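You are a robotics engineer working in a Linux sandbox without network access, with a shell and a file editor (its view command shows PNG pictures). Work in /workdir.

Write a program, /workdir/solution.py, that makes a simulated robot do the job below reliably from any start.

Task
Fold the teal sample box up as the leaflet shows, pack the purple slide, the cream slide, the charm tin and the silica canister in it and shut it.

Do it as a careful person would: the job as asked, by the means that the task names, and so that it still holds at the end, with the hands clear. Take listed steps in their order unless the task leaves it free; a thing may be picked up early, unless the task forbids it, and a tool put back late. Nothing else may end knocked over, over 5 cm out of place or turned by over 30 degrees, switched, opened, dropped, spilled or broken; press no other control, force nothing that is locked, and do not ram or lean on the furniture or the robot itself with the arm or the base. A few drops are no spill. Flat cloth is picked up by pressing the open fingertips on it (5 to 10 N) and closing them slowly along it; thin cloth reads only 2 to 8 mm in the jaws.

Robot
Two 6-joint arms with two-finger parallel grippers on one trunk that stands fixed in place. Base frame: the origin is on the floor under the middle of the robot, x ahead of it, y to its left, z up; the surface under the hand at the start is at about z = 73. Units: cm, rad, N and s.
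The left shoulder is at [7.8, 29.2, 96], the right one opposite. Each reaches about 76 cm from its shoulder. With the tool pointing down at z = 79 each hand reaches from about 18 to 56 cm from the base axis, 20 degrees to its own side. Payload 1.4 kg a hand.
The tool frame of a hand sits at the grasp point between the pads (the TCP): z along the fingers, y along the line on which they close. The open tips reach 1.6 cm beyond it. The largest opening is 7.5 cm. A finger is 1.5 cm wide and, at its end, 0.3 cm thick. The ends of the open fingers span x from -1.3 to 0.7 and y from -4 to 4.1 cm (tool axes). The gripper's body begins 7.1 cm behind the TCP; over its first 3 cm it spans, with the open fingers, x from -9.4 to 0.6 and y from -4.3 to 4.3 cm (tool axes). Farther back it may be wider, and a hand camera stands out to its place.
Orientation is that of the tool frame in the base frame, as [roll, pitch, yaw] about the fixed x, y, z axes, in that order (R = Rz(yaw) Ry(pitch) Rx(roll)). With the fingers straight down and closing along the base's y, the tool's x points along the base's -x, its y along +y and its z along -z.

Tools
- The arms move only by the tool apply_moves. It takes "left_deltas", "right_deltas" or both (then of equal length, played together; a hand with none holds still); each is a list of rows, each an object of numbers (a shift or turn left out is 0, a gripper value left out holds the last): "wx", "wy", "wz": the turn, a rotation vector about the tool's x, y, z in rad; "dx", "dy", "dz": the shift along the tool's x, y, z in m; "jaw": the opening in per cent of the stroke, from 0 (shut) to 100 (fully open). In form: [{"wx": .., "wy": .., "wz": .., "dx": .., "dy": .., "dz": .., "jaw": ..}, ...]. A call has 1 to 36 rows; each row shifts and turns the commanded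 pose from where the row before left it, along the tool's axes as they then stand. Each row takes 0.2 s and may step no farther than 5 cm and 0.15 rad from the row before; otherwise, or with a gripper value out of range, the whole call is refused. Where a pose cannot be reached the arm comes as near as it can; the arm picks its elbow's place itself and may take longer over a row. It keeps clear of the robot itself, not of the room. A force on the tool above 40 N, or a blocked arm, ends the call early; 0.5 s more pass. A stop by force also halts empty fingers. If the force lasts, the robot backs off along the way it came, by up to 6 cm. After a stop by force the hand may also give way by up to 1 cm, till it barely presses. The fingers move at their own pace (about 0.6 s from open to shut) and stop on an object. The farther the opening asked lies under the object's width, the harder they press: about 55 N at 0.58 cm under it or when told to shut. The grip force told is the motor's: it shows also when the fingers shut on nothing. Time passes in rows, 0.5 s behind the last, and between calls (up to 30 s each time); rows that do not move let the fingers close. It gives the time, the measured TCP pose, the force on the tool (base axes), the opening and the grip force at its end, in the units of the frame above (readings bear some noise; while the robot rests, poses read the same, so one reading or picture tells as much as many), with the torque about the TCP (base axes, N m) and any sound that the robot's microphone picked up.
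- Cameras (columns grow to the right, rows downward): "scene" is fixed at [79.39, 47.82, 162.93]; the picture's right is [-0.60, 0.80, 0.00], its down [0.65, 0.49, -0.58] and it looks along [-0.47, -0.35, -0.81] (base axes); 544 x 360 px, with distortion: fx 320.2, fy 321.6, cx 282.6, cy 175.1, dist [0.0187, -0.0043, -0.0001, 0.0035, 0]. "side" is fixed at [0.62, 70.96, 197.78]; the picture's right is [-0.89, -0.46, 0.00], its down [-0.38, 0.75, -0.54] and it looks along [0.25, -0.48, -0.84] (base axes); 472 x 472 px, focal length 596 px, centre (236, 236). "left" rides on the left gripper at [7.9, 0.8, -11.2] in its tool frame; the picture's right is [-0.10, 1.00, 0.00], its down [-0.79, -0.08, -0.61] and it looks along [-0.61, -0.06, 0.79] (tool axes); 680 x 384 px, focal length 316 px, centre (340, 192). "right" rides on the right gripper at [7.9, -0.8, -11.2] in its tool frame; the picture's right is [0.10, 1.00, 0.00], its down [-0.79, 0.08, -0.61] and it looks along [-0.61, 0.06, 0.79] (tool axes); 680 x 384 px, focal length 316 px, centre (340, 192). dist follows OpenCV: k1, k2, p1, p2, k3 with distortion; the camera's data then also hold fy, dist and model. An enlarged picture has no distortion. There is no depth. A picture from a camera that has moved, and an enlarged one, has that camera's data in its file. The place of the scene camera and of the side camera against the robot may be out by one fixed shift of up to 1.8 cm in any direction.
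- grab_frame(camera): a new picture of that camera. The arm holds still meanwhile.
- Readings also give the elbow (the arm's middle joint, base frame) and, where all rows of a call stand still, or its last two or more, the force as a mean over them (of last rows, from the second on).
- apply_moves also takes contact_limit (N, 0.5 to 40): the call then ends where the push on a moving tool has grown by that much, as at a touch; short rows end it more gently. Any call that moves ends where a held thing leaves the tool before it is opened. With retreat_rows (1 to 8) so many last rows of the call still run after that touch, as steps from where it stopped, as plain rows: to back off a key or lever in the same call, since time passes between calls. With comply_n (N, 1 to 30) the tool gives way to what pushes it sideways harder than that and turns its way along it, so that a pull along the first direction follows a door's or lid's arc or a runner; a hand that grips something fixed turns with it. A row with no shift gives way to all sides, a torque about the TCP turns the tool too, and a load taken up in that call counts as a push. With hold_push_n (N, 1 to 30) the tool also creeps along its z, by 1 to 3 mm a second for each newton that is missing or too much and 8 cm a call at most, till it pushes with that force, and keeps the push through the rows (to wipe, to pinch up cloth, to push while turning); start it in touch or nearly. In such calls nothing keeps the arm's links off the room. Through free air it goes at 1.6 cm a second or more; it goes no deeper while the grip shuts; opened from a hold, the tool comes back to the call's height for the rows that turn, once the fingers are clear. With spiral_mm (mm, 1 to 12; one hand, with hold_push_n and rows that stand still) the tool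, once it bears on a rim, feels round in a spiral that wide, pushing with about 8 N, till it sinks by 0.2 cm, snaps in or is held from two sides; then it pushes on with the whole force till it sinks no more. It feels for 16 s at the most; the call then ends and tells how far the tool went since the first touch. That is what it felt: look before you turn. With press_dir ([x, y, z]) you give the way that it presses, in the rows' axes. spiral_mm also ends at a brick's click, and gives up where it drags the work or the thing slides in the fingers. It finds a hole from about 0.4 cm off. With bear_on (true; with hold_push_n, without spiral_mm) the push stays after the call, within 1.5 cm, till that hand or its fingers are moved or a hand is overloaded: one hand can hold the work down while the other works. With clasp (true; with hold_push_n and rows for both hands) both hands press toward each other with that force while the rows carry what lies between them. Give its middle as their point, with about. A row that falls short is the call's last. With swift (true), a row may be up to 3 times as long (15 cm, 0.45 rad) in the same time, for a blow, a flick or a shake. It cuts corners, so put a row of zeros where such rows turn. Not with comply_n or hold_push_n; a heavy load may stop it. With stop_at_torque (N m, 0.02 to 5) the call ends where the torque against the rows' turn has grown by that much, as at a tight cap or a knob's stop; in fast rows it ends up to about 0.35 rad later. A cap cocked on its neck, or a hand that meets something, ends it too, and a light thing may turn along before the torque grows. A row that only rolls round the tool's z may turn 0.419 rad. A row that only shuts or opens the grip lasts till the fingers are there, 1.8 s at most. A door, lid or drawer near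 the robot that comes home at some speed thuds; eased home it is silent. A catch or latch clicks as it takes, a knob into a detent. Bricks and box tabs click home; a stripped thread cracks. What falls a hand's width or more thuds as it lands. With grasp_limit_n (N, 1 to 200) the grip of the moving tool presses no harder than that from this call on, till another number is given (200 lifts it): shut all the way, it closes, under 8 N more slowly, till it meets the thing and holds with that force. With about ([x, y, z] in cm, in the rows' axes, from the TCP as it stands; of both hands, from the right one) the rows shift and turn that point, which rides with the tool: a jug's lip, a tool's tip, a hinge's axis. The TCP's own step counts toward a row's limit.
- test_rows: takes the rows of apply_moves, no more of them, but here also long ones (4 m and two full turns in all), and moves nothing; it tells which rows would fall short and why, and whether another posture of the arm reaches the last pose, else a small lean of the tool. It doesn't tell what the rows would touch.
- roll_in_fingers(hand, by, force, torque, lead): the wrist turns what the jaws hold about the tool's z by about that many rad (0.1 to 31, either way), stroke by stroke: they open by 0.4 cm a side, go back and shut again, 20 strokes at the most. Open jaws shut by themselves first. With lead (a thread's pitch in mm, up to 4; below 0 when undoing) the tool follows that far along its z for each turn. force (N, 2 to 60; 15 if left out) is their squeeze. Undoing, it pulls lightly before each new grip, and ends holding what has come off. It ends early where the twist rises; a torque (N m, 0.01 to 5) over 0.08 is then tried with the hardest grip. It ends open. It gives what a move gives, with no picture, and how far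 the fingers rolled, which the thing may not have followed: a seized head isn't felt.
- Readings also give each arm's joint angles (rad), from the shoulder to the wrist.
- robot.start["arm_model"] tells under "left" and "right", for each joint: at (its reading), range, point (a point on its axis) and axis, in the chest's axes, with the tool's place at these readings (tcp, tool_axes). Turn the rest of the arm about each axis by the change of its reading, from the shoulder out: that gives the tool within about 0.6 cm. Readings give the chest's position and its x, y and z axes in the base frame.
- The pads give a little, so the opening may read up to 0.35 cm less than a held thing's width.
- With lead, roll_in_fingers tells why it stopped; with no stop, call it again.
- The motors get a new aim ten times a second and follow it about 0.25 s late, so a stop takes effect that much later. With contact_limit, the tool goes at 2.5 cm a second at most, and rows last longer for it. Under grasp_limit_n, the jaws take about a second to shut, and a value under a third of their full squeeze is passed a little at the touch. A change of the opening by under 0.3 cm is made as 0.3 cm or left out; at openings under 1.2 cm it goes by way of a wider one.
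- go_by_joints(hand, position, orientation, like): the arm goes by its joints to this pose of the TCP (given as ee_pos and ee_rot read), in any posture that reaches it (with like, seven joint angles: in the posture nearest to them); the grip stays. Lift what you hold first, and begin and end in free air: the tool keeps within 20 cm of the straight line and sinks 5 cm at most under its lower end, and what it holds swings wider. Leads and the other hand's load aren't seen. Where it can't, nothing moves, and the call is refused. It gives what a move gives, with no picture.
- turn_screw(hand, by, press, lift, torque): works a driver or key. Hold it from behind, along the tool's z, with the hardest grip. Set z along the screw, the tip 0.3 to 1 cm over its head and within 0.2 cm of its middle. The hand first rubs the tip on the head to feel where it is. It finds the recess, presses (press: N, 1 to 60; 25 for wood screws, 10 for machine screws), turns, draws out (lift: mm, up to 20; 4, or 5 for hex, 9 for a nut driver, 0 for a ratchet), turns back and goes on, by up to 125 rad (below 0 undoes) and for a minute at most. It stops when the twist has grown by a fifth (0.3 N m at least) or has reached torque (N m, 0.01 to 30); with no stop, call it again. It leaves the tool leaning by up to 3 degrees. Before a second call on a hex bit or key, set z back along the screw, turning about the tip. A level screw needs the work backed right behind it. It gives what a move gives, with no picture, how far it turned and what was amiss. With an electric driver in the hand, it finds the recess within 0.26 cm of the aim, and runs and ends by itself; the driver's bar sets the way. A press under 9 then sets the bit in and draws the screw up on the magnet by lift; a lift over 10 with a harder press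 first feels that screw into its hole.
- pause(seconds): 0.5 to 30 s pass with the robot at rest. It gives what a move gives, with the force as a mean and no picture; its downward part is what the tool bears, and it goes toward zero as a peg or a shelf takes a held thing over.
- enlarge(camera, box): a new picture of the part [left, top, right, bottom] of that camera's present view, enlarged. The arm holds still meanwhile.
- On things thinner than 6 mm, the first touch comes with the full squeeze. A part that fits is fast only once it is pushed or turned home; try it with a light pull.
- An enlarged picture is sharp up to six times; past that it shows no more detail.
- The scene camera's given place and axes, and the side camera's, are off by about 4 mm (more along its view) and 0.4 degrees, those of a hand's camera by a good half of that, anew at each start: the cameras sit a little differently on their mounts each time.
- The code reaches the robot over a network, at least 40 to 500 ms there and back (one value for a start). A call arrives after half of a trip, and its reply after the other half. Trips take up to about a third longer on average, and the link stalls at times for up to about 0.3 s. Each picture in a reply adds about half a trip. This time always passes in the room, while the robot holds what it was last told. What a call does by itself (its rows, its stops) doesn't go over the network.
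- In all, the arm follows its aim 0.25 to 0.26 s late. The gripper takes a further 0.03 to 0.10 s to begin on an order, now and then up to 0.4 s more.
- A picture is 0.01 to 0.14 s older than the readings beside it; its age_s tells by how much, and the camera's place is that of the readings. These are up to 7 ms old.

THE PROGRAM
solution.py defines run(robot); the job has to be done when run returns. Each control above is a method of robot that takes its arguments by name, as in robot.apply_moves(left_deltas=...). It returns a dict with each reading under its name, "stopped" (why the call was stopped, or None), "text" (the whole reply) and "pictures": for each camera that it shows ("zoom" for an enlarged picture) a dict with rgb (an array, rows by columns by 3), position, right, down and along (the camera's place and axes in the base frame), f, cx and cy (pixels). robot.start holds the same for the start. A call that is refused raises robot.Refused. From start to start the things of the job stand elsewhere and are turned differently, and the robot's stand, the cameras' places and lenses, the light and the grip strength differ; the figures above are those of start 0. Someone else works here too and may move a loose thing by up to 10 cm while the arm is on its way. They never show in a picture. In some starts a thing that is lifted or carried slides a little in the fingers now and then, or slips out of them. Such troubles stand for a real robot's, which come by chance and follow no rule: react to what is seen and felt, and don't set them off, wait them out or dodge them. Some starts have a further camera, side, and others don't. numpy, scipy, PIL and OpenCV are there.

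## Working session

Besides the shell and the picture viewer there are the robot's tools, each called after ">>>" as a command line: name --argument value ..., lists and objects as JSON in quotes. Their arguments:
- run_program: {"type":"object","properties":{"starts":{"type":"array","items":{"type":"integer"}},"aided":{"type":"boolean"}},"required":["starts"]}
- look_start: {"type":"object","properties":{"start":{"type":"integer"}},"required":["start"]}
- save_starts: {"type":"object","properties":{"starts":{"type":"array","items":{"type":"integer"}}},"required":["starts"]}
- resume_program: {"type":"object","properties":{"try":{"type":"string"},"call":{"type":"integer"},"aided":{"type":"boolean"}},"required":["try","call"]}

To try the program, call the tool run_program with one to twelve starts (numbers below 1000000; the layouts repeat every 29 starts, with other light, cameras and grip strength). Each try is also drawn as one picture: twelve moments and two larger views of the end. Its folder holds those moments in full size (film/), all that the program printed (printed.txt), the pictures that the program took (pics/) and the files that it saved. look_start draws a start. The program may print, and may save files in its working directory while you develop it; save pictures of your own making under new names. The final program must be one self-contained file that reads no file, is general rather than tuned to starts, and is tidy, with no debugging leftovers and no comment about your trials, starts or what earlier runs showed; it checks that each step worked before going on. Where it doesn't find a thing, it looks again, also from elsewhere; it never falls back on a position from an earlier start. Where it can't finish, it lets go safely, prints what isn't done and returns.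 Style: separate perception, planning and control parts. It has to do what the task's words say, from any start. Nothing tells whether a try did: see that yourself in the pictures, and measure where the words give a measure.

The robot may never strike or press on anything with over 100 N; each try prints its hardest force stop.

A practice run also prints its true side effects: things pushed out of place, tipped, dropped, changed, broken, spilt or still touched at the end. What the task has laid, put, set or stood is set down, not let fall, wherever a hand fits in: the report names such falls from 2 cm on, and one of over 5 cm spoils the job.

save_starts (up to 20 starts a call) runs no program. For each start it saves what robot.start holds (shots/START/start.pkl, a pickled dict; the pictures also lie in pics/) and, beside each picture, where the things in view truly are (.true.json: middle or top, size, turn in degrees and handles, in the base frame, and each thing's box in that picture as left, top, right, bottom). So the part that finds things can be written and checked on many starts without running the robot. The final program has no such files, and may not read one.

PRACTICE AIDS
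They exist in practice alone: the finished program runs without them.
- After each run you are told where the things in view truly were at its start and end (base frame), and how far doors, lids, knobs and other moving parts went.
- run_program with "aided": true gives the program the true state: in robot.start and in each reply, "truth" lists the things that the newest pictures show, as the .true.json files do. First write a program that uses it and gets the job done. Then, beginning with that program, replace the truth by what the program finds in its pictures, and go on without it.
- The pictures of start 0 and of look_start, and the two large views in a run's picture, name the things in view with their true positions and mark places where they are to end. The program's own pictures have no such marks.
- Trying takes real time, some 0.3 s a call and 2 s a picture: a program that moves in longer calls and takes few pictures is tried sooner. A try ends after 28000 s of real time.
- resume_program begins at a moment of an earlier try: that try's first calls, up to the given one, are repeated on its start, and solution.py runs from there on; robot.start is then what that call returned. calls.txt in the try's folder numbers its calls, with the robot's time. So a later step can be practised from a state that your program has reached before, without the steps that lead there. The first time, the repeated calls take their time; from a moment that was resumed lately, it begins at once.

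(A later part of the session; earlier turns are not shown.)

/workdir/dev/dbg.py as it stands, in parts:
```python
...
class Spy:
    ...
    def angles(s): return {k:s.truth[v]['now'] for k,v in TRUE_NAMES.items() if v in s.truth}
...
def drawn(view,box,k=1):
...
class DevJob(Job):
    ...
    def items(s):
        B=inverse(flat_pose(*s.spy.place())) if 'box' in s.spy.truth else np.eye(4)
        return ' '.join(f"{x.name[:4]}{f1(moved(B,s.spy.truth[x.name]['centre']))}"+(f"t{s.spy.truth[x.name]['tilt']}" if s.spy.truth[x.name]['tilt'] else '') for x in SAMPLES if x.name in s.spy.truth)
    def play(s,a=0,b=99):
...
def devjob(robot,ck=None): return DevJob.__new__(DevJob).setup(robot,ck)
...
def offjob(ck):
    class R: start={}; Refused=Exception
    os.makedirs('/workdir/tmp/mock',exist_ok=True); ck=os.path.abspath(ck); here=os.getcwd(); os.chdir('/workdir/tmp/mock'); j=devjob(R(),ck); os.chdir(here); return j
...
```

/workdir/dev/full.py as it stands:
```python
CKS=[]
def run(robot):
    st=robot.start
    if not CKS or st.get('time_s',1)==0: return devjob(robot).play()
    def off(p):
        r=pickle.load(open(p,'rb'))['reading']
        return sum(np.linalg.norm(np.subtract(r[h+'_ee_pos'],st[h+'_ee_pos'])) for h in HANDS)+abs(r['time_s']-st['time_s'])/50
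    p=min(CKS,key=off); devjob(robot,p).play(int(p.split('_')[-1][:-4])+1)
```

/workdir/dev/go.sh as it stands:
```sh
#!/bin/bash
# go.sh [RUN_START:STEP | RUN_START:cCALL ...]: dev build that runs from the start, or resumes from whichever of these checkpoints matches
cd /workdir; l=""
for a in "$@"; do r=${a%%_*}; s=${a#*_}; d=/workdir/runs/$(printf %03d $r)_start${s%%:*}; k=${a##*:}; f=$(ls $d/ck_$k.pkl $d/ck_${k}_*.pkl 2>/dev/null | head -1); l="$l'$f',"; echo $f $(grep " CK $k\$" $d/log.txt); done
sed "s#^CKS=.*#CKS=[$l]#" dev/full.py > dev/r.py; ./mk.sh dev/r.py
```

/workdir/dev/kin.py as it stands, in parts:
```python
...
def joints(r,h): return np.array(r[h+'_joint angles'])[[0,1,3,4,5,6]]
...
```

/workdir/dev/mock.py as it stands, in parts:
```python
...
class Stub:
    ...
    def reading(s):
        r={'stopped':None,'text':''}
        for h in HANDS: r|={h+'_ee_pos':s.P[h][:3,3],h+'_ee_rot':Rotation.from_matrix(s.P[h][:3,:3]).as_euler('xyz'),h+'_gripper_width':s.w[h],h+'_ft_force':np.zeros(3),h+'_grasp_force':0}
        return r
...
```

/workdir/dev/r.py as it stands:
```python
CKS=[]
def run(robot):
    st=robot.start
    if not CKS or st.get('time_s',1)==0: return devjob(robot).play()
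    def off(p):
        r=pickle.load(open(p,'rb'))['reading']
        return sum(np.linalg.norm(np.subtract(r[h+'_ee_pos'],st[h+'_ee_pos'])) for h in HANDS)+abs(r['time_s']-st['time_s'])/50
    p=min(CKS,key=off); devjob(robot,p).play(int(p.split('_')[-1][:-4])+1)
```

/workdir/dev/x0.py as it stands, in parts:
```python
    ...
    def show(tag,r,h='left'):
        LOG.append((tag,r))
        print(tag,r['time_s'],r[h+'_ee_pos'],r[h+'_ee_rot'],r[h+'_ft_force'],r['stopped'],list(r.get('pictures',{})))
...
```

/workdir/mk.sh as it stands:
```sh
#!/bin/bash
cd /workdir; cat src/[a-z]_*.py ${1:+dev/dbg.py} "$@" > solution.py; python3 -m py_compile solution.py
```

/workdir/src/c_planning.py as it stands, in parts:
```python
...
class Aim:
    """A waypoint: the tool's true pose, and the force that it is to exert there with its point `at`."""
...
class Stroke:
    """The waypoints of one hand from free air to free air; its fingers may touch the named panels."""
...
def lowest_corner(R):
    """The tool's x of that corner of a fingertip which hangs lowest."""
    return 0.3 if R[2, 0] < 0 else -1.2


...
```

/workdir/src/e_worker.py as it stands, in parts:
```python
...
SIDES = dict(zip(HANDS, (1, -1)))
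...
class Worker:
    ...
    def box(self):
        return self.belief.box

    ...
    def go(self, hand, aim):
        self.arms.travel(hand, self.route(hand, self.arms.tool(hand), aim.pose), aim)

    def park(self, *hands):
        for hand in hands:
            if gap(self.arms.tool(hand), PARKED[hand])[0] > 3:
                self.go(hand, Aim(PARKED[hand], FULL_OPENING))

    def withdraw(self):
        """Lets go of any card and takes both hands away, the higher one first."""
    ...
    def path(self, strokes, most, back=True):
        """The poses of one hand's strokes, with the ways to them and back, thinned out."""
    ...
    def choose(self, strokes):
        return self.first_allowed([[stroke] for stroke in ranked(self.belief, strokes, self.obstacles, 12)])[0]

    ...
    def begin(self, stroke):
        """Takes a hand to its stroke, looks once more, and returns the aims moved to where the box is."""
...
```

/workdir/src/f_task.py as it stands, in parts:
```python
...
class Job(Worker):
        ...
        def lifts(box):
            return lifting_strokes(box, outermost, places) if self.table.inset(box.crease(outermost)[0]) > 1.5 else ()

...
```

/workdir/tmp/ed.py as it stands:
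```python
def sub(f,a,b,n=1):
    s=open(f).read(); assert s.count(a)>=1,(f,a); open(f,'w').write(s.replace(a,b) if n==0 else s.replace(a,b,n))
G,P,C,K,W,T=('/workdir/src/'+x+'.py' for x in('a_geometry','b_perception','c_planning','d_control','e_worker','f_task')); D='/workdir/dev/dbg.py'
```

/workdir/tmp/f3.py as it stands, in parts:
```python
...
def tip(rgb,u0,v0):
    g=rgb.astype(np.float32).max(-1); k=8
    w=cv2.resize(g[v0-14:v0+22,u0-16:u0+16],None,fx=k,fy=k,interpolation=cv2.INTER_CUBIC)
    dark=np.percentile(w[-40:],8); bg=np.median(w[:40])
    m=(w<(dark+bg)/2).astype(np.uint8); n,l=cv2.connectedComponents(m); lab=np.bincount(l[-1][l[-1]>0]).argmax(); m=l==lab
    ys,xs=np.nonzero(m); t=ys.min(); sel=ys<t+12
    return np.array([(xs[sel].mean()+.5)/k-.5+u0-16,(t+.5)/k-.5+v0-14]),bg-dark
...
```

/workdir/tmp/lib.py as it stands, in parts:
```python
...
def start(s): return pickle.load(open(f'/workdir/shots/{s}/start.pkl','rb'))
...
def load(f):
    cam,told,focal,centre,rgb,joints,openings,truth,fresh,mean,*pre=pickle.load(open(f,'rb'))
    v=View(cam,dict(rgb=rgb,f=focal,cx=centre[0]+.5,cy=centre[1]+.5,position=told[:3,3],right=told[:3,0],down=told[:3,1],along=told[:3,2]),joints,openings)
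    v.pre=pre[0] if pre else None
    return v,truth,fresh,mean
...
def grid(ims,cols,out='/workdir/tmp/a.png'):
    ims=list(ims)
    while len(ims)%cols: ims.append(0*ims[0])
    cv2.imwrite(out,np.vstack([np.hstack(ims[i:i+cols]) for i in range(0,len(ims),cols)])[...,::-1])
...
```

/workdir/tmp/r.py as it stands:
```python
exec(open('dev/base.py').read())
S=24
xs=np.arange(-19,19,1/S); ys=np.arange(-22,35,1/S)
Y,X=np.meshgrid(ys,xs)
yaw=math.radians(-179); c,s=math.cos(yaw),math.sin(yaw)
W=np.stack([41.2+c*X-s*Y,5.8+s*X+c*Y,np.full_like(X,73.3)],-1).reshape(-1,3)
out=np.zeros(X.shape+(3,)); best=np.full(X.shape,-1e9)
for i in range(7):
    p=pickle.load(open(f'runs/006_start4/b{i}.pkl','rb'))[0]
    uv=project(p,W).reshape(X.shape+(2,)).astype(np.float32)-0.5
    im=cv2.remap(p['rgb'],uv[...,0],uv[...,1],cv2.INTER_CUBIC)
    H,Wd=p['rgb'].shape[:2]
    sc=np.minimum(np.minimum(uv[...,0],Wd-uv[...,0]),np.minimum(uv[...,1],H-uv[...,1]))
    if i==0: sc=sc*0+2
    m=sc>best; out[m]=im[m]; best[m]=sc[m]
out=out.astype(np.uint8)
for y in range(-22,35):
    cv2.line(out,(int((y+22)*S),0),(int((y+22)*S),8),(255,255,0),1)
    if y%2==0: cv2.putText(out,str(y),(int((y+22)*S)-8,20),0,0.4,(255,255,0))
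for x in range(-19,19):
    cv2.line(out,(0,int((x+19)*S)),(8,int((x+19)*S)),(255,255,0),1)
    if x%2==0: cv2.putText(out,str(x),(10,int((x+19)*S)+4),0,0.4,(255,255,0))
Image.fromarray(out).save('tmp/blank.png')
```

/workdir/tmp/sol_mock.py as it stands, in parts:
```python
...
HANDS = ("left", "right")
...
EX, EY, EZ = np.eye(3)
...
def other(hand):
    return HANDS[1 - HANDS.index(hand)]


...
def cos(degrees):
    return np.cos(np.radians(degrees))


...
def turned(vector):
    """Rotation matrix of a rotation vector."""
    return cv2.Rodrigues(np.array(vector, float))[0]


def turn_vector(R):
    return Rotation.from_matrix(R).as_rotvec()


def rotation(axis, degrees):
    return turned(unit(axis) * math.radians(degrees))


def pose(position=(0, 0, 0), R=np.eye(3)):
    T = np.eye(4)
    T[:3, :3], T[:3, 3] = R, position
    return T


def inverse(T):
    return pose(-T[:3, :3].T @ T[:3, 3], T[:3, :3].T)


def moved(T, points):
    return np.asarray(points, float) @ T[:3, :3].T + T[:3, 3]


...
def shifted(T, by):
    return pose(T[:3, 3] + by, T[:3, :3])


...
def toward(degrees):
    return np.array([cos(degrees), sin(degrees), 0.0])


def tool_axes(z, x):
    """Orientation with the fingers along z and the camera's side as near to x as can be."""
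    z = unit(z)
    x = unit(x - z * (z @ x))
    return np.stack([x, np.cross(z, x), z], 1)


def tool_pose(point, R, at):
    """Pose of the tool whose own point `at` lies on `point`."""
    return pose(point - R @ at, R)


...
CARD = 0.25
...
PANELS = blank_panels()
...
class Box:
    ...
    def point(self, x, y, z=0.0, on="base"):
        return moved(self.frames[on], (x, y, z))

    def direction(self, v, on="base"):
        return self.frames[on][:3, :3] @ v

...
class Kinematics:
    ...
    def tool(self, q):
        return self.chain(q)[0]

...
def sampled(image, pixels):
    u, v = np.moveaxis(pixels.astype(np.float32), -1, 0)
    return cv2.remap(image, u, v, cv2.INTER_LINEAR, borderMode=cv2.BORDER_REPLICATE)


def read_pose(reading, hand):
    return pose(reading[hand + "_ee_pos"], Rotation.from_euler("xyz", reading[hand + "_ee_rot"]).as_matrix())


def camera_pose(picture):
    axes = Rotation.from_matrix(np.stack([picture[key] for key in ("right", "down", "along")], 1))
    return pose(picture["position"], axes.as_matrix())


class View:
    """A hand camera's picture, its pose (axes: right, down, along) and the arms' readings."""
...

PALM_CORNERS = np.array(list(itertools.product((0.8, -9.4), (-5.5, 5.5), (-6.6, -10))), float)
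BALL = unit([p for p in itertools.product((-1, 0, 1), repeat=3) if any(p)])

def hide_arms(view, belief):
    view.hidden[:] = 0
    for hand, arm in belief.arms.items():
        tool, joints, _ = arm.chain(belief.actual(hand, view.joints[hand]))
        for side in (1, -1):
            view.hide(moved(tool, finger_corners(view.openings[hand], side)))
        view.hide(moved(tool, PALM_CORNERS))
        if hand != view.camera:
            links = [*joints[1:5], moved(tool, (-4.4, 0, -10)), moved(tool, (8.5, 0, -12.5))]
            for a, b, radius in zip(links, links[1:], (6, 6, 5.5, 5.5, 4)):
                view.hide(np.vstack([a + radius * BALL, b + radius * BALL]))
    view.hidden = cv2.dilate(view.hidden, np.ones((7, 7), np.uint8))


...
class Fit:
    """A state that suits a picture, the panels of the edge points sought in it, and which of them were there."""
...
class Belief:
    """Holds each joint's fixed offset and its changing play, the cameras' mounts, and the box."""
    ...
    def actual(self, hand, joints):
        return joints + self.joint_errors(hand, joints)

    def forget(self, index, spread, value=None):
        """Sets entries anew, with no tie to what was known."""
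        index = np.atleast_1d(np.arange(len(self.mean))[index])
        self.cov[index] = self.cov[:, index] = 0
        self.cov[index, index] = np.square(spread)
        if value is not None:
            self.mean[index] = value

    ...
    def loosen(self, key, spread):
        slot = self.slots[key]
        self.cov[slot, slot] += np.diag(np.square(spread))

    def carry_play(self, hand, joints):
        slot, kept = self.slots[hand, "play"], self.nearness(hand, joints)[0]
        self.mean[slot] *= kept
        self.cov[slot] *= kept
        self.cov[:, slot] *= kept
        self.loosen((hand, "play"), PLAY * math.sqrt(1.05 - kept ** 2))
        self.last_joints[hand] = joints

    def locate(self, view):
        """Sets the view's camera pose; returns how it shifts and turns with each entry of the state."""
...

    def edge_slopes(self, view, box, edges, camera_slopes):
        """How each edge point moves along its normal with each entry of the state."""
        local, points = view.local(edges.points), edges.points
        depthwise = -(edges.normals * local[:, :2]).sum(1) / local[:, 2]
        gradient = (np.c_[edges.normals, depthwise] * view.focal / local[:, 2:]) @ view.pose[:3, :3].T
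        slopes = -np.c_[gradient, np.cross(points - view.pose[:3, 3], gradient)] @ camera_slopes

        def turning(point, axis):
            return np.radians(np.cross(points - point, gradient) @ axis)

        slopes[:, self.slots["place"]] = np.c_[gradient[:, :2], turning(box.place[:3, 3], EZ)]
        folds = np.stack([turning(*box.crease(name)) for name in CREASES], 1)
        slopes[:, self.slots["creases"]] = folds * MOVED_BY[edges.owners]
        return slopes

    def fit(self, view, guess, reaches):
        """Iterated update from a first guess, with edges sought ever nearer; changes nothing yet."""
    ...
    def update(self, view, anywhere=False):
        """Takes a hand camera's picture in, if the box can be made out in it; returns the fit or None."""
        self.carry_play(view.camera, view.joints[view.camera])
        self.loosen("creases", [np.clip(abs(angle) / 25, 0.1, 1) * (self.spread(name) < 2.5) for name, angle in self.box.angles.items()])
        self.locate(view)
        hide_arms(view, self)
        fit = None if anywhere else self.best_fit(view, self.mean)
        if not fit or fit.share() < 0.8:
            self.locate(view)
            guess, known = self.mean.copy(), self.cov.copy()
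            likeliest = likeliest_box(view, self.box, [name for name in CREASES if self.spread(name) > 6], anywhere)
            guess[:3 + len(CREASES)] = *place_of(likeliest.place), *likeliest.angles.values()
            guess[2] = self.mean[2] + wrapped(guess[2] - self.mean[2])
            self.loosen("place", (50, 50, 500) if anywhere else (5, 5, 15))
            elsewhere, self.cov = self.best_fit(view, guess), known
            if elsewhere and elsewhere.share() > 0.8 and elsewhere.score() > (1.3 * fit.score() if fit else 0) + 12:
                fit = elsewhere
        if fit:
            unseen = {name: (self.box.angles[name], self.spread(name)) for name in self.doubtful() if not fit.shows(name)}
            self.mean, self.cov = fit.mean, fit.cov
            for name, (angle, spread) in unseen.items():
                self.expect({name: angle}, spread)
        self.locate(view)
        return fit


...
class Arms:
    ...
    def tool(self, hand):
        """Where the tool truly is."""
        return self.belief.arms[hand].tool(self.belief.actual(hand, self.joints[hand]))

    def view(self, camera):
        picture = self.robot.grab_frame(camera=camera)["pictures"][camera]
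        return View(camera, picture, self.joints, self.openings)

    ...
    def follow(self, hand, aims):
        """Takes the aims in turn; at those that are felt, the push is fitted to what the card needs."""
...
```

```bash
cd /workdir && cat > tmp/f4.py <<'E'
exec(open('/workdir/tmp/lib.py').read())
for run in('098_start1','098_start3','095_start9'):
    j=offjob(f'runs/{run}/ck_0.pkl')
    for h in HANDS:
        rows=[]
        for f in sorted(glob.glob(f'runs/{run}/v*_{h}.vw'))[:25]:
            v,t,fr,mean=load(f); M=inverse(j.belief.arms[h].tool(v.joints[h]))@v.told
            rows.append(np.r_[M[:3,3],np.degrees(turn_vector(M[:3,:3]))])
        R=np.array(rows); print(run,h,len(R),R.mean(0),R.std(0),'start',j.belief.cameras[h][:3,3],'mount',mean[j.belief.slots[h,'mount']]*[1,1,1,57,57,57])
print(R[:12])
E
python3 tmp/f4.py
```

```text
098_start1 left 25 [  8.02   0.74 -11.25 -28.49 -31.36  91.85] [0.11 0.08 0.04 0.08 0.08 0.07] start [  8.1    0.74 -11.25] mount [-0.04  0.02  0.33 -0.28 -0.07 -0.06]
098_start1 right 25 [  7.9   -0.76 -11.21 -30.63 -27.73  81.14] [0.04 0.05 0.02 0.07 0.08 0.04] start [  7.91  -0.73 -11.22] mount [ 0.16  0.08 -0.1  -0.18  0.15  0.07]
098_start3 left 25 [  7.93   0.85 -11.24 -28.51 -31.34  91.74] [0.09 0.06 0.03 0.08 0.07 0.06] start [  7.9    0.86 -11.22] mount [-0.33  0.13  0.26 -0.26 -0.11  0.15]
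098_start3 right 25 [  7.95  -0.82 -11.22 -30.63 -27.73  81.03] [0.05 0.03 0.02 0.06 0.06 0.05] start [  7.97  -0.85 -11.25] mount [-0.1   0.12  0.17  0.01 -0.02 -0.06]
095_start9 left 25 [  7.94   0.69 -11.21 -28.46 -31.33  91.76] [0.11 0.07 0.05 0.07 0.04 0.04] start [  7.98   0.64 -11.24] mount [-0.01 -0.1  -0.27  0.24 -0.04 -0.01]
095_start9 right 25 [  7.95  -0.75 -11.21 -30.58 -27.69  81.1 ] [0.07 0.04 0.03 0.07 0.05 0.04] start [  7.97  -0.69 -11.21] mount [ 0.09  0.17 -0.08 -0.11  0.02 -0.07]
[[  7.96  -0.75 -11.22 -30.64 -27.58  81.1 ]
 [  7.86  -0.78 -11.2  -30.49 -27.75  81.08]
 [  8.03  -0.71 -11.17 -30.58 -27.72  81.07]
 [  8.01  -0.79 -11.24 -30.51 -27.65  81.12]
 [  7.96  -0.68 -11.26 -30.56 -27.69  81.16]
 [  8.    -0.81 -11.23 -30.46 -27.71  81.07]
 [  8.    -0.73 -11.22 -30.62 -27.68  81.09]
 [  8.04  -0.79 -11.24 -30.48 -27.74  81.11]
 [  8.04  -0.8  -11.19 -30.51 -27.77  81.06]
 [  7.87  -0.75 -11.23 -30.65 -27.76  81.02]
 [  8.04  -0.8  -11.2  -30.51 -27.69  81.03]
 [  7.99  -0.71 -11.21 -30.6  -27.62  81.12]]
```

```bash
cd /workdir && cat > tmp/f5.py <<'E'
exec(open('/workdir/tmp/f3.py').read().split("for h,pts")[0])
from scipy.optimize import least_squares
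data={}
ims=[]
for h,pts in(('left',((254,153),(424,139))),('right',((260,140),(428,155)))):
    Ms=[];P=[]
    for s in range(40):
        st=start(s); p=st['pictures'][h]; Ms.append(inverse(read_pose(st,h))@camera_pose(p))
        P.append([tip(p['rgb'],*q)[0] for q in pts])
    P=np.array(P); M=pose(np.mean([m[:3,3] for m in Ms],0),Rotation.from_matrix([m[:3,:3] for m in Ms]).mean().as_matrix())
    mean=np.median(P,0); data[h]=M,P.mean(0); print(h,M[:3,3],P.mean(0),mean)
    for k in(0,1):
        acc=[]
        for s in range(40):
            rgb=start(s)['pictures'][h]['rgb']; u,v=P[s,k]; K=6
            A=np.array([[K,0,-K*u+45*K],[0,K,-K*v+15*K]]); acc.append(cv2.warpAffine(rgb,A,(90*K,90*K),flags=cv2.INTER_CUBIC))
        im=np.median(acc,0).astype(np.uint8); data[h,k]=im,P.mean(0)[k]
def px(M,X): loc=moved(inverse(M),X); return loc[...,:2]/loc[...,2:]*316.5+(339.5,191.5)
for z in(1.6,1.4):
    r=least_squares(lambda x:np.concatenate([(px(data[h][0],[(x[0],-3.75-x[1],z),(x[0],3.75+x[1],z)])-data[h][1]).ravel() for h in HANDS]),[0,0]); print(z,r.x,r.fun)
pickle.dump(data,open('tmp/f5.pkl','wb'))
out=[]
for h in HANDS:
    for k in(0,1):
        im,t=data[h,k]; im=im.copy(); sg=2*k-1
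        X=np.array([(x,sg*(3.75+y),1.6-b) for b in(0,1,2,3,4) for x in(0.6,-1.3-0.93*b) for y in(0,.3+.32*b)])
        for q in px(data[h][0],X): cv2.circle(im,tuple(int(a) for a in (q-t+(45,15))*6),3,(255,255,0),-1)
        out.append(im)
grid(out,2)
E
python3 tmp/f5.py
```

```text
left [  7.96   0.77 -11.24] [[254.23 156.21]
 [425.35 141.57]] [[253.97 156.06]
 [424.32 141.19]]
right [  7.95  -0.77 -11.22] [[253.1  140.75]
 [423.47 155.46]] [[254.37 140.69]
 [424.21 155.19]]
1.6 [0.58 0.23] [ 0.3  -0.28 -0.16 -0.26  0.61  0.41  1.14  0.3 ]
1.4 [0.69 0.17] [ 0.04 -0.25 -0.41 -0.23  0.86  0.44  1.41  0.33]
```

View /workdir/tmp/a.png

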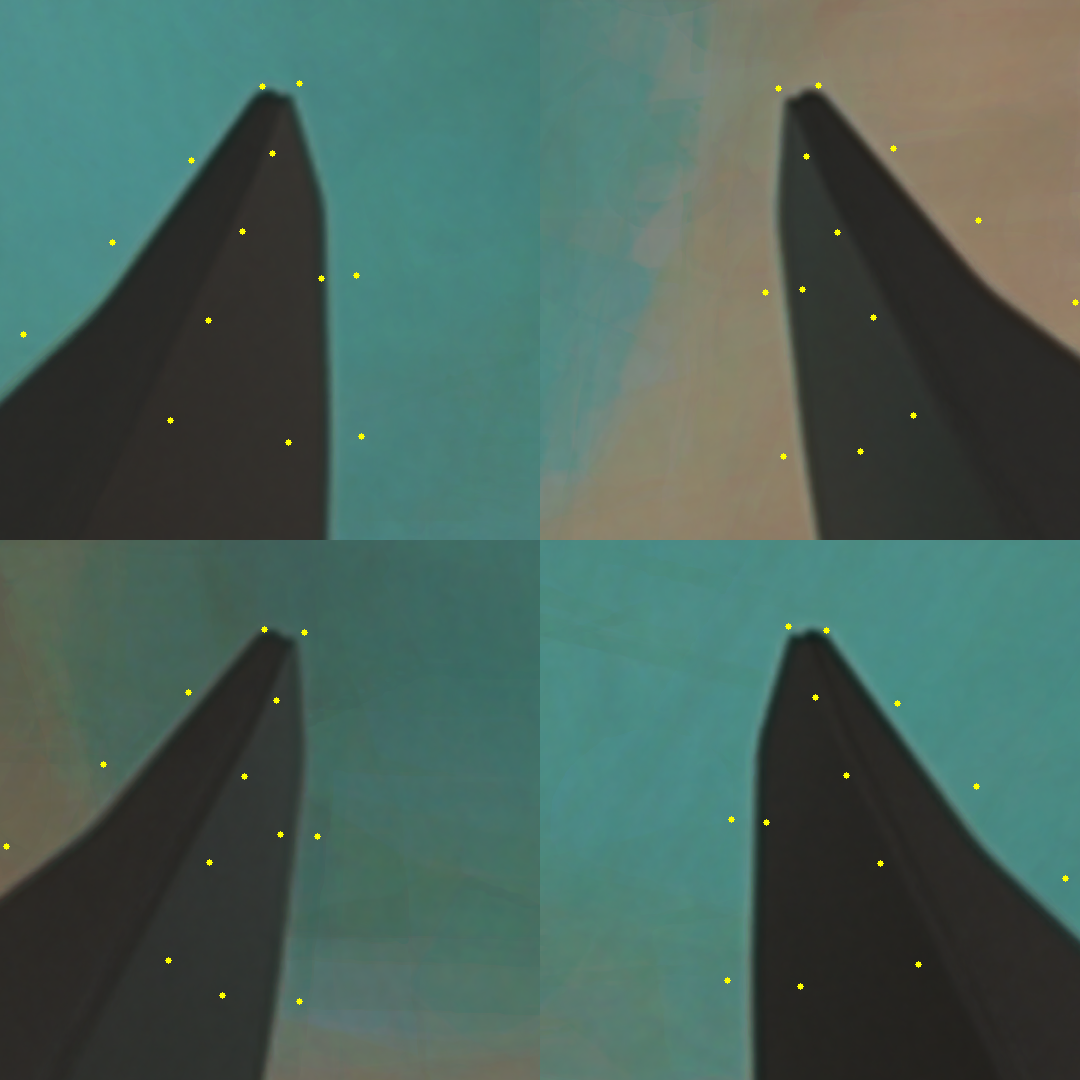

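```bash
cd /workdir && cat > tmp/f6.py <<'E'
exec(open('/workdir/tmp/lib.py').read())
def six(M): return np.r_[M[:3,3],np.degrees(turn_vector(M[:3,:3]))]
for h in HANDS:
    A=[];B=[];C=[]
    for s in range(40):
        st=start(s); m=st['arm_model'][h]; chest=pose(st["chest position"],np.array(st["chest axes"]).T)
        tool=chest@pose(m['tcp'],Rotation.from_matrix(np.array(m['tool_axes']).T).as_matrix()); ee=read_pose(st,h); cam=camera_pose(st['pictures'][h])
        A.append(six(inverse(tool)@ee)); B.append(six(inverse(tool)@cam)); C.append(six(inverse(ee)@cam))
    for n,X in(('model>ee',A),('model>cam',B),('ee>cam',C)): print(h,n,np.mean(X,0),np.std(X,0))
print(st['arm_model']['left']['at'],st['left_joint angles'],st['pictures']['left']['position'],st['pictures']['left']['right'])
E
python3 tmp/f6.py
```

```text
left model>ee [-0.  0. -0. -0. -0.  0.] [0.01 0.01 0.01 0.03 0.03 0.04]
left model>cam [  7.96   0.77 -11.24 -28.45 -31.37  91.77] [0.13 0.11 0.01 0.06 0.05 0.06]
left ee>cam [  7.96   0.77 -11.24 -28.45 -31.36  91.77] [0.13 0.12 0.02 0.07 0.06 0.07]
right model>ee [ 0. -0. -0.  0.  0. -0.] [0.01 0.01 0.01 0.03 0.04 0.04]
right model>cam [  7.95  -0.77 -11.23 -30.58 -27.72  81.1 ] [0.07 0.06 0.01 0.05 0.05 0.06]
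right ee>cam [  7.95  -0.77 -11.22 -30.58 -27.72  81.11] [0.07 0.06 0.02 0.06 0.06 0.07]
[0.41836, 0.06929, 0.0, 1.63852, 1.43466, 1.56399, 0.41766] [0.419, 0.07, 0.0, 1.639, 1.435, 1.564, 0.417] [ 19.83  18.97 112.18] [ 0.1   1.   -0.01]
```

```bash
cd /workdir && cat > tmp/f7.py <<'E'
exec(open('/workdir/tmp/lib.py').read())
D={h:[] for h in HANDS};E={h:[] for h in HANDS}
for run in sorted(glob.glob('runs/09[4-8]_*')):
    if not os.path.exists(run+'/ck_0.pkl'): continue
    j=offjob(run+'/ck_0.pkl'); b=j.belief; n=j.spy.n; m0,c0=b.mean.copy(),b.cov.copy()
    for f in sorted(glob.glob(run+'/v*.vw')):
        if int(f.split('/v')[-1][:3])>n: break
        v,t,fr,mean=load(f); h=v.camera; b.mean,b.cov=m0.copy(),c0.copy()
        b.forget(b.slots[h,'play'],np.radians([.5]*6),0); b.last_joints[h]=v.joints[h]
        b.cov[:3]=0;b.cov[:,:3]=0
        b.locate(v); p0=v.pose.copy(); hide_arms(v,b); fit=b.fit(v,b.mean,(12,8,5,3))
        if fit.fitting.sum()<150: continue
        b.mean=fit.mean; b.locate(v)
        tool=b.arms[h].tool(v.joints[h]); d=v.told[:3,3]-moved(tool,(7.955,.77*SIDES[h],-11.23))
        mid=b.box.point(0,0); e=mid-moved(p0@inverse(v.pose),mid)
        D[h].append(d);E[h].append(e)
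for h in HANDS:
    d,e=np.array(D[h]),np.array(E[h]); print(h,len(d),'d',d.std(0),'e',e.std(0),'slope',[(np.cov(d[:,k],e[:,k])[0,1]/d[:,k].var()).round(2) for k in range(3)],'corr xy of d',np.corrcoef(d[:,0],d[:,1])[0,1].round(2))
E
python3 tmp/f7.py
```

```text
left 28 d [0.14 0.09 0.02] e [0.1 0.2 0.1] slope [np.float64(0.13), np.float64(-0.29), np.float64(1.34)] corr xy of d -0.08
right 26 d [0.07 0.06 0.02] e [0.13 0.14 0.1 ] slope [np.float64(-0.34), np.float64(-0.95), np.float64(2.3)] corr xy of d 0.16
```

```bash
cd /workdir && cp -r src dev/src_ctx12
cat > tmp/e1.py <<'E'
exec(open('/workdir/tmp/ed.py').read())
sub(P,'''PALM_CORNERS =''','''FINGER_END = np.array([(0.58, 0.06, 1.6), (0.58, 0.29, 1.6), (-0.5, 0.03, 1.6), (0.58, 0.85, -1), (-3, 0.03, -1)])
PALM_CORNERS =''')
sub(P,'''def hide_arms(''','''def finger_shift(view, corners, fine=4):
    """How far (pixels) a dark finger's end lies from where these corners of it should be; None if it is not made out."""
    pixels = view.pixels(corners)
    origin, size, slack = pixels[0] - (22, 10), np.array([44, 36]), 20
    wedge = np.ones(size[::-1] * fine, np.uint8)
    cv2.fillConvexPoly(wedge, cv2.convexHull(np.round((pixels - origin) * fine * 8).astype(np.int32)), 0, cv2.LINE_8, 3)
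    grid = np.moveaxis(np.mgrid[:(size[1] + 2 * slack) * fine, :(size[0] + 2 * slack) * fine][::-1], 0, -1)
    brightness = sampled(view.rgb.max(-1).astype(np.float32), origin - slack + grid / fine)
    _, match, _, spot = cv2.minMaxLoc(cv2.matchTemplate(np.minimum(brightness, 110), wedge.astype(np.float32), cv2.TM_CCOEFF_NORMED))
    return np.array(spot) / fine - slack if match > 0.9 else None


def hide_arms(''')
sub(P,'''    def edge_slopes(''','''    def align(self, view):
        """Learns how the camera sits on its mount from where the ends of the open fingers show."""
        hand, mount = view.camera, self.slots[view.camera, "mount"]
        tool = self.arms[hand].tool(self.actual(hand, view.joints[hand]))
        self.locate(view)
        ends = [moved(tool, (FINGER_END + EY * view.openings[hand] / 2) * (1, side, 1)) for side in (1, -1)]
        shifts = [finger_shift(view, corners) for corners in ends]
        if view.openings[hand] < 5 or any(shift is None for shift in shifts):
            return
        slopes = np.zeros((4, len(self.mean)))
        for row, (corners, normal) in zip(slopes, itertools.product(ends, np.eye(2))):
            local = view.local(corners[0])
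            gradient = np.append(normal, -normal @ local[:2] / local[2]) * view.focal / local[2]
            row[mount] = -np.r_[gradient, np.cross(local, gradient)]
        noise = np.kron(np.full((2, 2), 3.0) + 0.3 * np.eye(2), np.eye(2))
        gain = self.cov @ slopes.T @ np.linalg.inv(slopes @ self.cov @ slopes.T + noise)
        self.mean = self.mean + gain @ np.concatenate(shifts)
        self.cov = self.cov - gain @ slopes @ self.cov

    def edge_slopes(''')
sub(P,'''for name, angle in self.box.angles.items()])
        self.locate(view)
''','''for name, angle in self.box.angles.items()])
        self.align(view)
        self.locate(view)
''')
E
python3 tmp/e1.py; cat > tmp/f8.py <<'E'
exec(open('/workdir/tmp/lib.py').read())
for h in HANDS:
    S=[]
    for s in range(40):
        st=start(s); v=View(h,st['pictures'][h],{},{}); tool=v.told@inverse(pose((7.955,.77*SIDES[h],-11.23),pickle.load(open('tmp/f5.pkl','rb'))[h][0][:3,:3]))
        t=time.time(); sh=[finger_shift(v,moved(tool,(FINGER_END+EY*3.75)*(1,side,1))) for side in(1,-1)]
        if any(x is None for x in sh): print(h,s,sh); continue
        S.append(np.concatenate(sh))
    print(h,len(S),np.mean(S,0),np.std(S,0),time.time()-t)
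for run in('098_start1','098_start3'):
    j=offjob(f'runs/{run}/ck_0.pkl'); b=Belief(start(0)); b.arms=j.belief.arms
    for h in HANDS:
        n=0
        for f in sorted(glob.glob(f'runs/{run}/v*_{h}.vw')):
            v,t,fr,mean=load(f); m=b.mean.copy(); b.align(v); n+=1
            if n in(1,2,4,7,12,20,30): print(run,h,n,'used' if (m!=b.mean).any() else '-',b[h,'mount']*[1,1,1,57,57,57])
        print('   was',mean[b.slots[h,'mount']]*[1,1,1,57,57,57])
E
python3 tmp/f8.py
```

```text
left 4 [array([-4.75,  0.75]), None]
left 10 [None, array([-1.25,  4.5 ])]
left 16 [None, array([-1.75,  4.25])]
left 20 [array([5.5, 0.5]), None]
left 37 [None, array([-0.75,  0.25])]
left 35 [ 0.35  1.8  -0.46  1.63] [3.68 3.58 3.85 3.54] 0.017476797103881836
right 7 [array([4.25, 3.75]), None]
right 11 [array([1.75, 4.  ]), None]
right 13 [array([-4.25,  4.25]), None]
right 19 [array([-0.75,  0.  ]), None]
right 22 [array([ 3.75, -3.25]), None]
right 26 [array([3., 0.]), None]
right 35 [array([-1.5 ,  1.75]), None]
right 36 [array([-0.5, -5. ]), None]
right 32 [-0.34  1.45 -0.49  1.03] [3.35 2.57 3.56 2.76] 0.016571760177612305
098_start1 left 1 used [ 0.1   0.11  0.28 -0.09  0.1  -0.25]
098_start1 left 2 used [ 0.14  0.05  0.23 -0.05  0.12 -0.25]
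098_start1 left 4 - [ 0.13  0.08  0.25 -0.07  0.12 -0.26]
098_start1 left 7 used [ 0.12  0.1   0.27 -0.08  0.12 -0.29]
098_start1 left 12 - [ 0.11  0.13  0.25 -0.09  0.11 -0.27]
098_start1 left 20 used [ 0.12  0.11  0.24 -0.07  0.15 -0.35]
098_start1 left 30 used [ 0.11  0.09  0.23 -0.06  0.17 -0.39]
   was [-0.01 -0.09  0.42 -0.27 -0.02 -0.03]
098_start1 right 1 used [ 0.16 -0.1  -0.16  0.07  0.12 -0.17]
098_start1 right 2 used [ 0.22 -0.1  -0.14  0.07  0.15 -0.13]
098_start1 right 4 - [ 0.19 -0.1  -0.13  0.07  0.13 -0.11]
098_start1 right 7 used [ 0.18 -0.11 -0.14  0.08  0.13 -0.13]
098_start1 right 12 - [ 0.17 -0.12 -0.13  0.08  0.12 -0.12]
098_start1 right 20 - [ 0.19 -0.14 -0.12  0.09  0.13 -0.11]
098_start1 right 30 - [ 0.19 -0.13 -0.12  0.09  0.13 -0.11]
   was [ 0.17  0.13 -0.12 -0.19  0.13  0.05]
098_start3 left 1 - [0. 0. 0. 0. 0. 0.]
098_start3 left 2 - [0. 0. 0. 0. 0. 0.]
098_start3 left 4 - [0. 0. 0. 0. 0. 0.]
098_start3 left 7 used [-0.4  -0.06  0.33  0.01 -0.23  0.14]
098_start3 left 12 - [-0.41 -0.1   0.32  0.03 -0.23  0.07]
098_start3 left 20 used [-0.35 -0.05  0.37  0.   -0.22 -0.01]
098_start3 left 30 - [-0.36 -0.06  0.36  0.01 -0.22 -0.01]
   was [-0.35  0.13  0.28 -0.27 -0.11  0.16]
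098_start3 right 1 used [-0.14 -0.    0.05 -0.   -0.09  0.04]
098_start3 right 2 - [-0.14 -0.    0.05 -0.   -0.09  0.04]
098_start3 right 4 - [-0.14 -0.    0.05 -0.   -0.09  0.04]
098_start3 right 7 - [-0.14 -0.    0.05 -0.   -0.09  0.04]
098_start3 right 12 used [-0.16  0.03  0.09 -0.02 -0.11  0.11]
098_start3 right 20 used [-0.17  0.03  0.08 -0.02 -0.11  0.08]
098_start3 right 30 - [-0.17  0.02  0.07 -0.02 -0.1   0.05]
   was [-0.11  0.14  0.15  0.04 -0.03 -0.06]
```

```bash
cd /workdir && cat > tmp/f9.py <<'E'
exec(open('/workdir/tmp/lib.py').read())
def fs(view,corners,feat,fine=4):
    pixels = view.pixels(corners)
    origin, size, slack = pixels[0] - (22, 8), np.array([44, 32]), 18
    wedge = np.ones(size[::-1] * fine, np.uint8)
    cv2.fillConvexPoly(wedge, cv2.convexHull(np.round((pixels - origin) * fine * 8).astype(np.int32)), 0, cv2.LINE_8, 3)
    grid = np.moveaxis(np.mgrid[:(size[1] + 2 * slack) * fine, :(size[0] + 2 * slack) * fine][::-1], 0, -1)
    b = sampled(feat(view.rgb.astype(np.float32)), origin - slack + grid / fine)
    _, match, _, spot = cv2.minMaxLoc(cv2.matchTemplate(b, wedge.astype(np.float32), cv2.TM_CCOEFF_NORMED))
    return np.r_[np.array(spot) / fine - slack,match]
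feats={'max':lambda a:a.max(-1),'clip150':lambda a:np.minimum(a.max(-1),150),'chroma':lambda a:a.max(-1)-.5*a.min(-1),'chroma2':lambda a:np.minimum(a.max(-1)-.7*a.min(-1),75)}
f5=pickle.load(open('tmp/f5.pkl','rb'))
res={k:[] for k in feats}; ims=[]
for run in sorted(glob.glob('runs/09[5-8]_*')):
  for h in HANDS:
    V=[load(f)[0] for f in sorted(glob.glob(f'{run}/v*_{h}.vw'))]; V=[v for v in V if v.openings[h]>7.3][:12]
    if len(V)<7: continue
    for k,ft in feats.items():
        S=np.array([[fs(v,moved(v.told@inverse(f5[h][0]),(FINGER_END+EY*3.75)*(1,sd,1)),ft) for sd in(1,-1)] for v in V])
        med=np.median(S[...,:2],0); res[k]+=list(np.concatenate([S[...,:2]-med,S[...,2:]],-1).reshape(-1,3))
for k in feats:
    R=np.array(res[k])
    for th in(.7,.8,.85,.9): s=R[:,2]>th; print(k,th,s.mean().round(2),R[s,:2].std(0),abs(R[s,:2]).max(0))
for k,ft in feats.items():
    S=[fs(v,moved(v.told@inverse(f5[h][0]),(FINGER_END+EY*3.75)*(1,sd,1)),ft)*(sd,1,1) for h in HANDS for s in range(40) for v in [View(h,start(s)['pictures'][h],{},{})] for sd in(1,-1)]
    S=np.array(S); print(k,S[S[:,2]>.8].mean(0),(S[:,2]>.8).mean())
E
python3 tmp/f9.py
```

```text
max 0.7 0.95 [0.71 1.01] [ 8.5 11. ]
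max 0.8 0.89 [0.22 0.31] [1.   2.75]
max 0.85 0.84 [0.19 0.27] [0.75 2.75]
max 0.9 0.76 [0.17 0.2 ] [0.75 1.5 ]
clip150 0.7 0.97 [0.67 0.96] [ 8.  10.5]
clip150 0.8 0.92 [0.23 0.32] [1.  2.5]
clip150 0.85 0.86 [0.2  0.27] [0.75 2.5 ]
clip150 0.9 0.79 [0.17 0.22] [0.75 1.5 ]
chroma 0.7 0.97 [0.46 0.65] [5.25 6.25]
chroma 0.8 0.92 [0.21 0.29] [0.88 1.62]
chroma 0.85 0.88 [0.2  0.24] [0.88 1.62]
chroma 0.9 0.83 [0.18 0.23] [0.88 1.62]
chroma2 0.7 0.97 [0.34 0.5 ] [4.75 7.25]
chroma2 0.8 0.95 [0.27 0.38] [3.75 4.5 ]
chroma2 0.85 0.93 [0.21 0.31] [1.25 2.  ]
chroma2 0.9 0.87 [0.19 0.31] [1. 2.]
max [0.26 0.88 0.96] 0.93125
clip150 [0.18 0.94 0.96] 0.94375
chroma [0.17 0.9  0.96] 0.9375
chroma2 [0.25 1.2  0.96] 0.9375
```

```bash
cd /workdir && cat > tmp/e1.py <<'E'
exec(open('/workdir/tmp/ed.py').read())
sub(P,"[(0.58, 0.06, 1.6), (0.58, 0.29, 1.6), (-0.5, 0.03, 1.6), (0.58, 0.85, -1), (-3, 0.03, -1)]","[(0.54, 0.06, 1.6), (0.54, 0.29, 1.6), (-0.54, 0.03, 1.6), (0.54, 0.85, -1), (-3, 0.03, -1)]")
sub(P,"pixels[0] - (22, 10), np.array([44, 36]), 20","pixels[0] - (22, 8), np.array([44, 32]), 18")
sub(P,'''    brightness = sampled(view.rgb.max(-1).astype(np.float32), origin - slack + grid / fine)
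    _, match, _, spot = cv2.minMaxLoc(cv2.matchTemplate(np.minimum(brightness, 110), wedge.astype(np.float32), cv2.TM_CCOEFF_NORMED))
    return np.array(spot) / fine - slack if match > 0.9 else None''','''    colour = sampled(np.float32(view.rgb.max(-1) - 0.5 * view.rgb.min(-1)), origin - slack + grid / fine)
    _, match, _, spot = cv2.minMaxLoc(cv2.matchTemplate(colour, np.float32(wedge), cv2.TM_CCOEFF_NORMED))
    return np.array(spot) / fine - slack if match > 0.83 else None''')
E
python3 tmp/e1.py; cat > dev/x.py <<'E'
def seen_tool(j,hand):
    b=copy.deepcopy(j.belief); v=j.arms.view(hand); b.carry_play(hand,v.joints[hand]); b.loosen((hand,'play'),np.radians([1.5]*6))
    b.locate(v); hide_arms(v,b); fit=max((b.fit(v,b.mean,(30,20,12,8,8,5,3)[k:]) for k in(0,2,3)),key=Fit.score); b.mean=fit.mean; b.locate(v)
    cv2.imwrite(f'm{j.spy.n:03d}.jpg',drawn(v,b.box)[...,::-1]); m=b[hand,'mount']
    nominal=pose((7.955,.77*SIDES[hand],-11.23),j.belief.cameras[hand][:3,:3])
    return inverse(b.box.place)@v.pose@inverse(nominal@pose(m[:3],turned(m[3:]))),fit,v
def run(robot):
    j=devjob(robot); j.play(0,1); out=[]
    for h in HANDS: print(h,j.belief[h,'mount']*[1,1,1,57,57,57])
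    for h in HANDS:
        j.park(other(h))
        first=True
        for lean,roll,w in [(0,0,0),(15,0,0),(30,0,0),(45,0,0),(-15,0,0),(-30,0,0),(-42,0,0),(0,0,7.5),(0,25,7.5),(0,-25,7.5),(0,45,7.5),(0,-45,7.5),(0,35,0),(0,-35,0)]:
            box=j.box; strokes=[]
            for x,y,bearing in itertools.product((0,5,-5),(-17,29),range(0,360,45)):
                R=tool_axes(-EZ,box.direction(toward(bearing)))@rotation(EY,lean)@rotation(EX,roll)
                tip=np.array([lowest_corner(R),-np.sign(R[2,1])*w/2*(roll!=0),1.6])
                def aim(hh,press=0,**k): return Aim(tool_pose(box.point(x,y,CARD+hh),R,tip),w,box,-press*EZ,tip,**k)
                strokes.append(Stroke(h,[aim(5),aim(1),aim(0,7,pace=.5,wait=2)],tuple(PANELS),merit=-abs(x)/10-abs(cos(bearing))*.5))
            try: st=j.choose(strokes)
            except Unreachable: print(h,lean,roll,'no'); continue
            try:
                aims=j.begin(st)
                if first:
                    first=False
                    for k in range(8):
                        j.arms.follow(h,[replace(aims[0],pose=shifted(aims[0].pose,EZ*(k%2)*.6),wait=2)]); M,fit,v=seen_tool(j,h)
                        B=inverse(j.box.place); nom=pose((7.955,.77*SIDES[h],-11.23),j.belief.cameras[h][:3,:3])
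                        out.append(('jit',h,M,B@j.arms.poses[h],B@v.told@inverse(nom),j.arms.reading[h+'_joint angles']))
                j.arms.follow(h,aims); M,fit,v=seen_tool(j,h); out.append(('touch',h,M,w,fit.fitting.sum(),inverse(j.box.place)@j.arms.tool(h)))
                j.arms.follow(h,aims[1::-1])
            except Stopped as e: print(h,lean,roll,e); j.withdraw()
    pickle.dump(out,open('out.pkl','wb'))
E
./mk.sh dev/x.py
```

```text
(no output)
```

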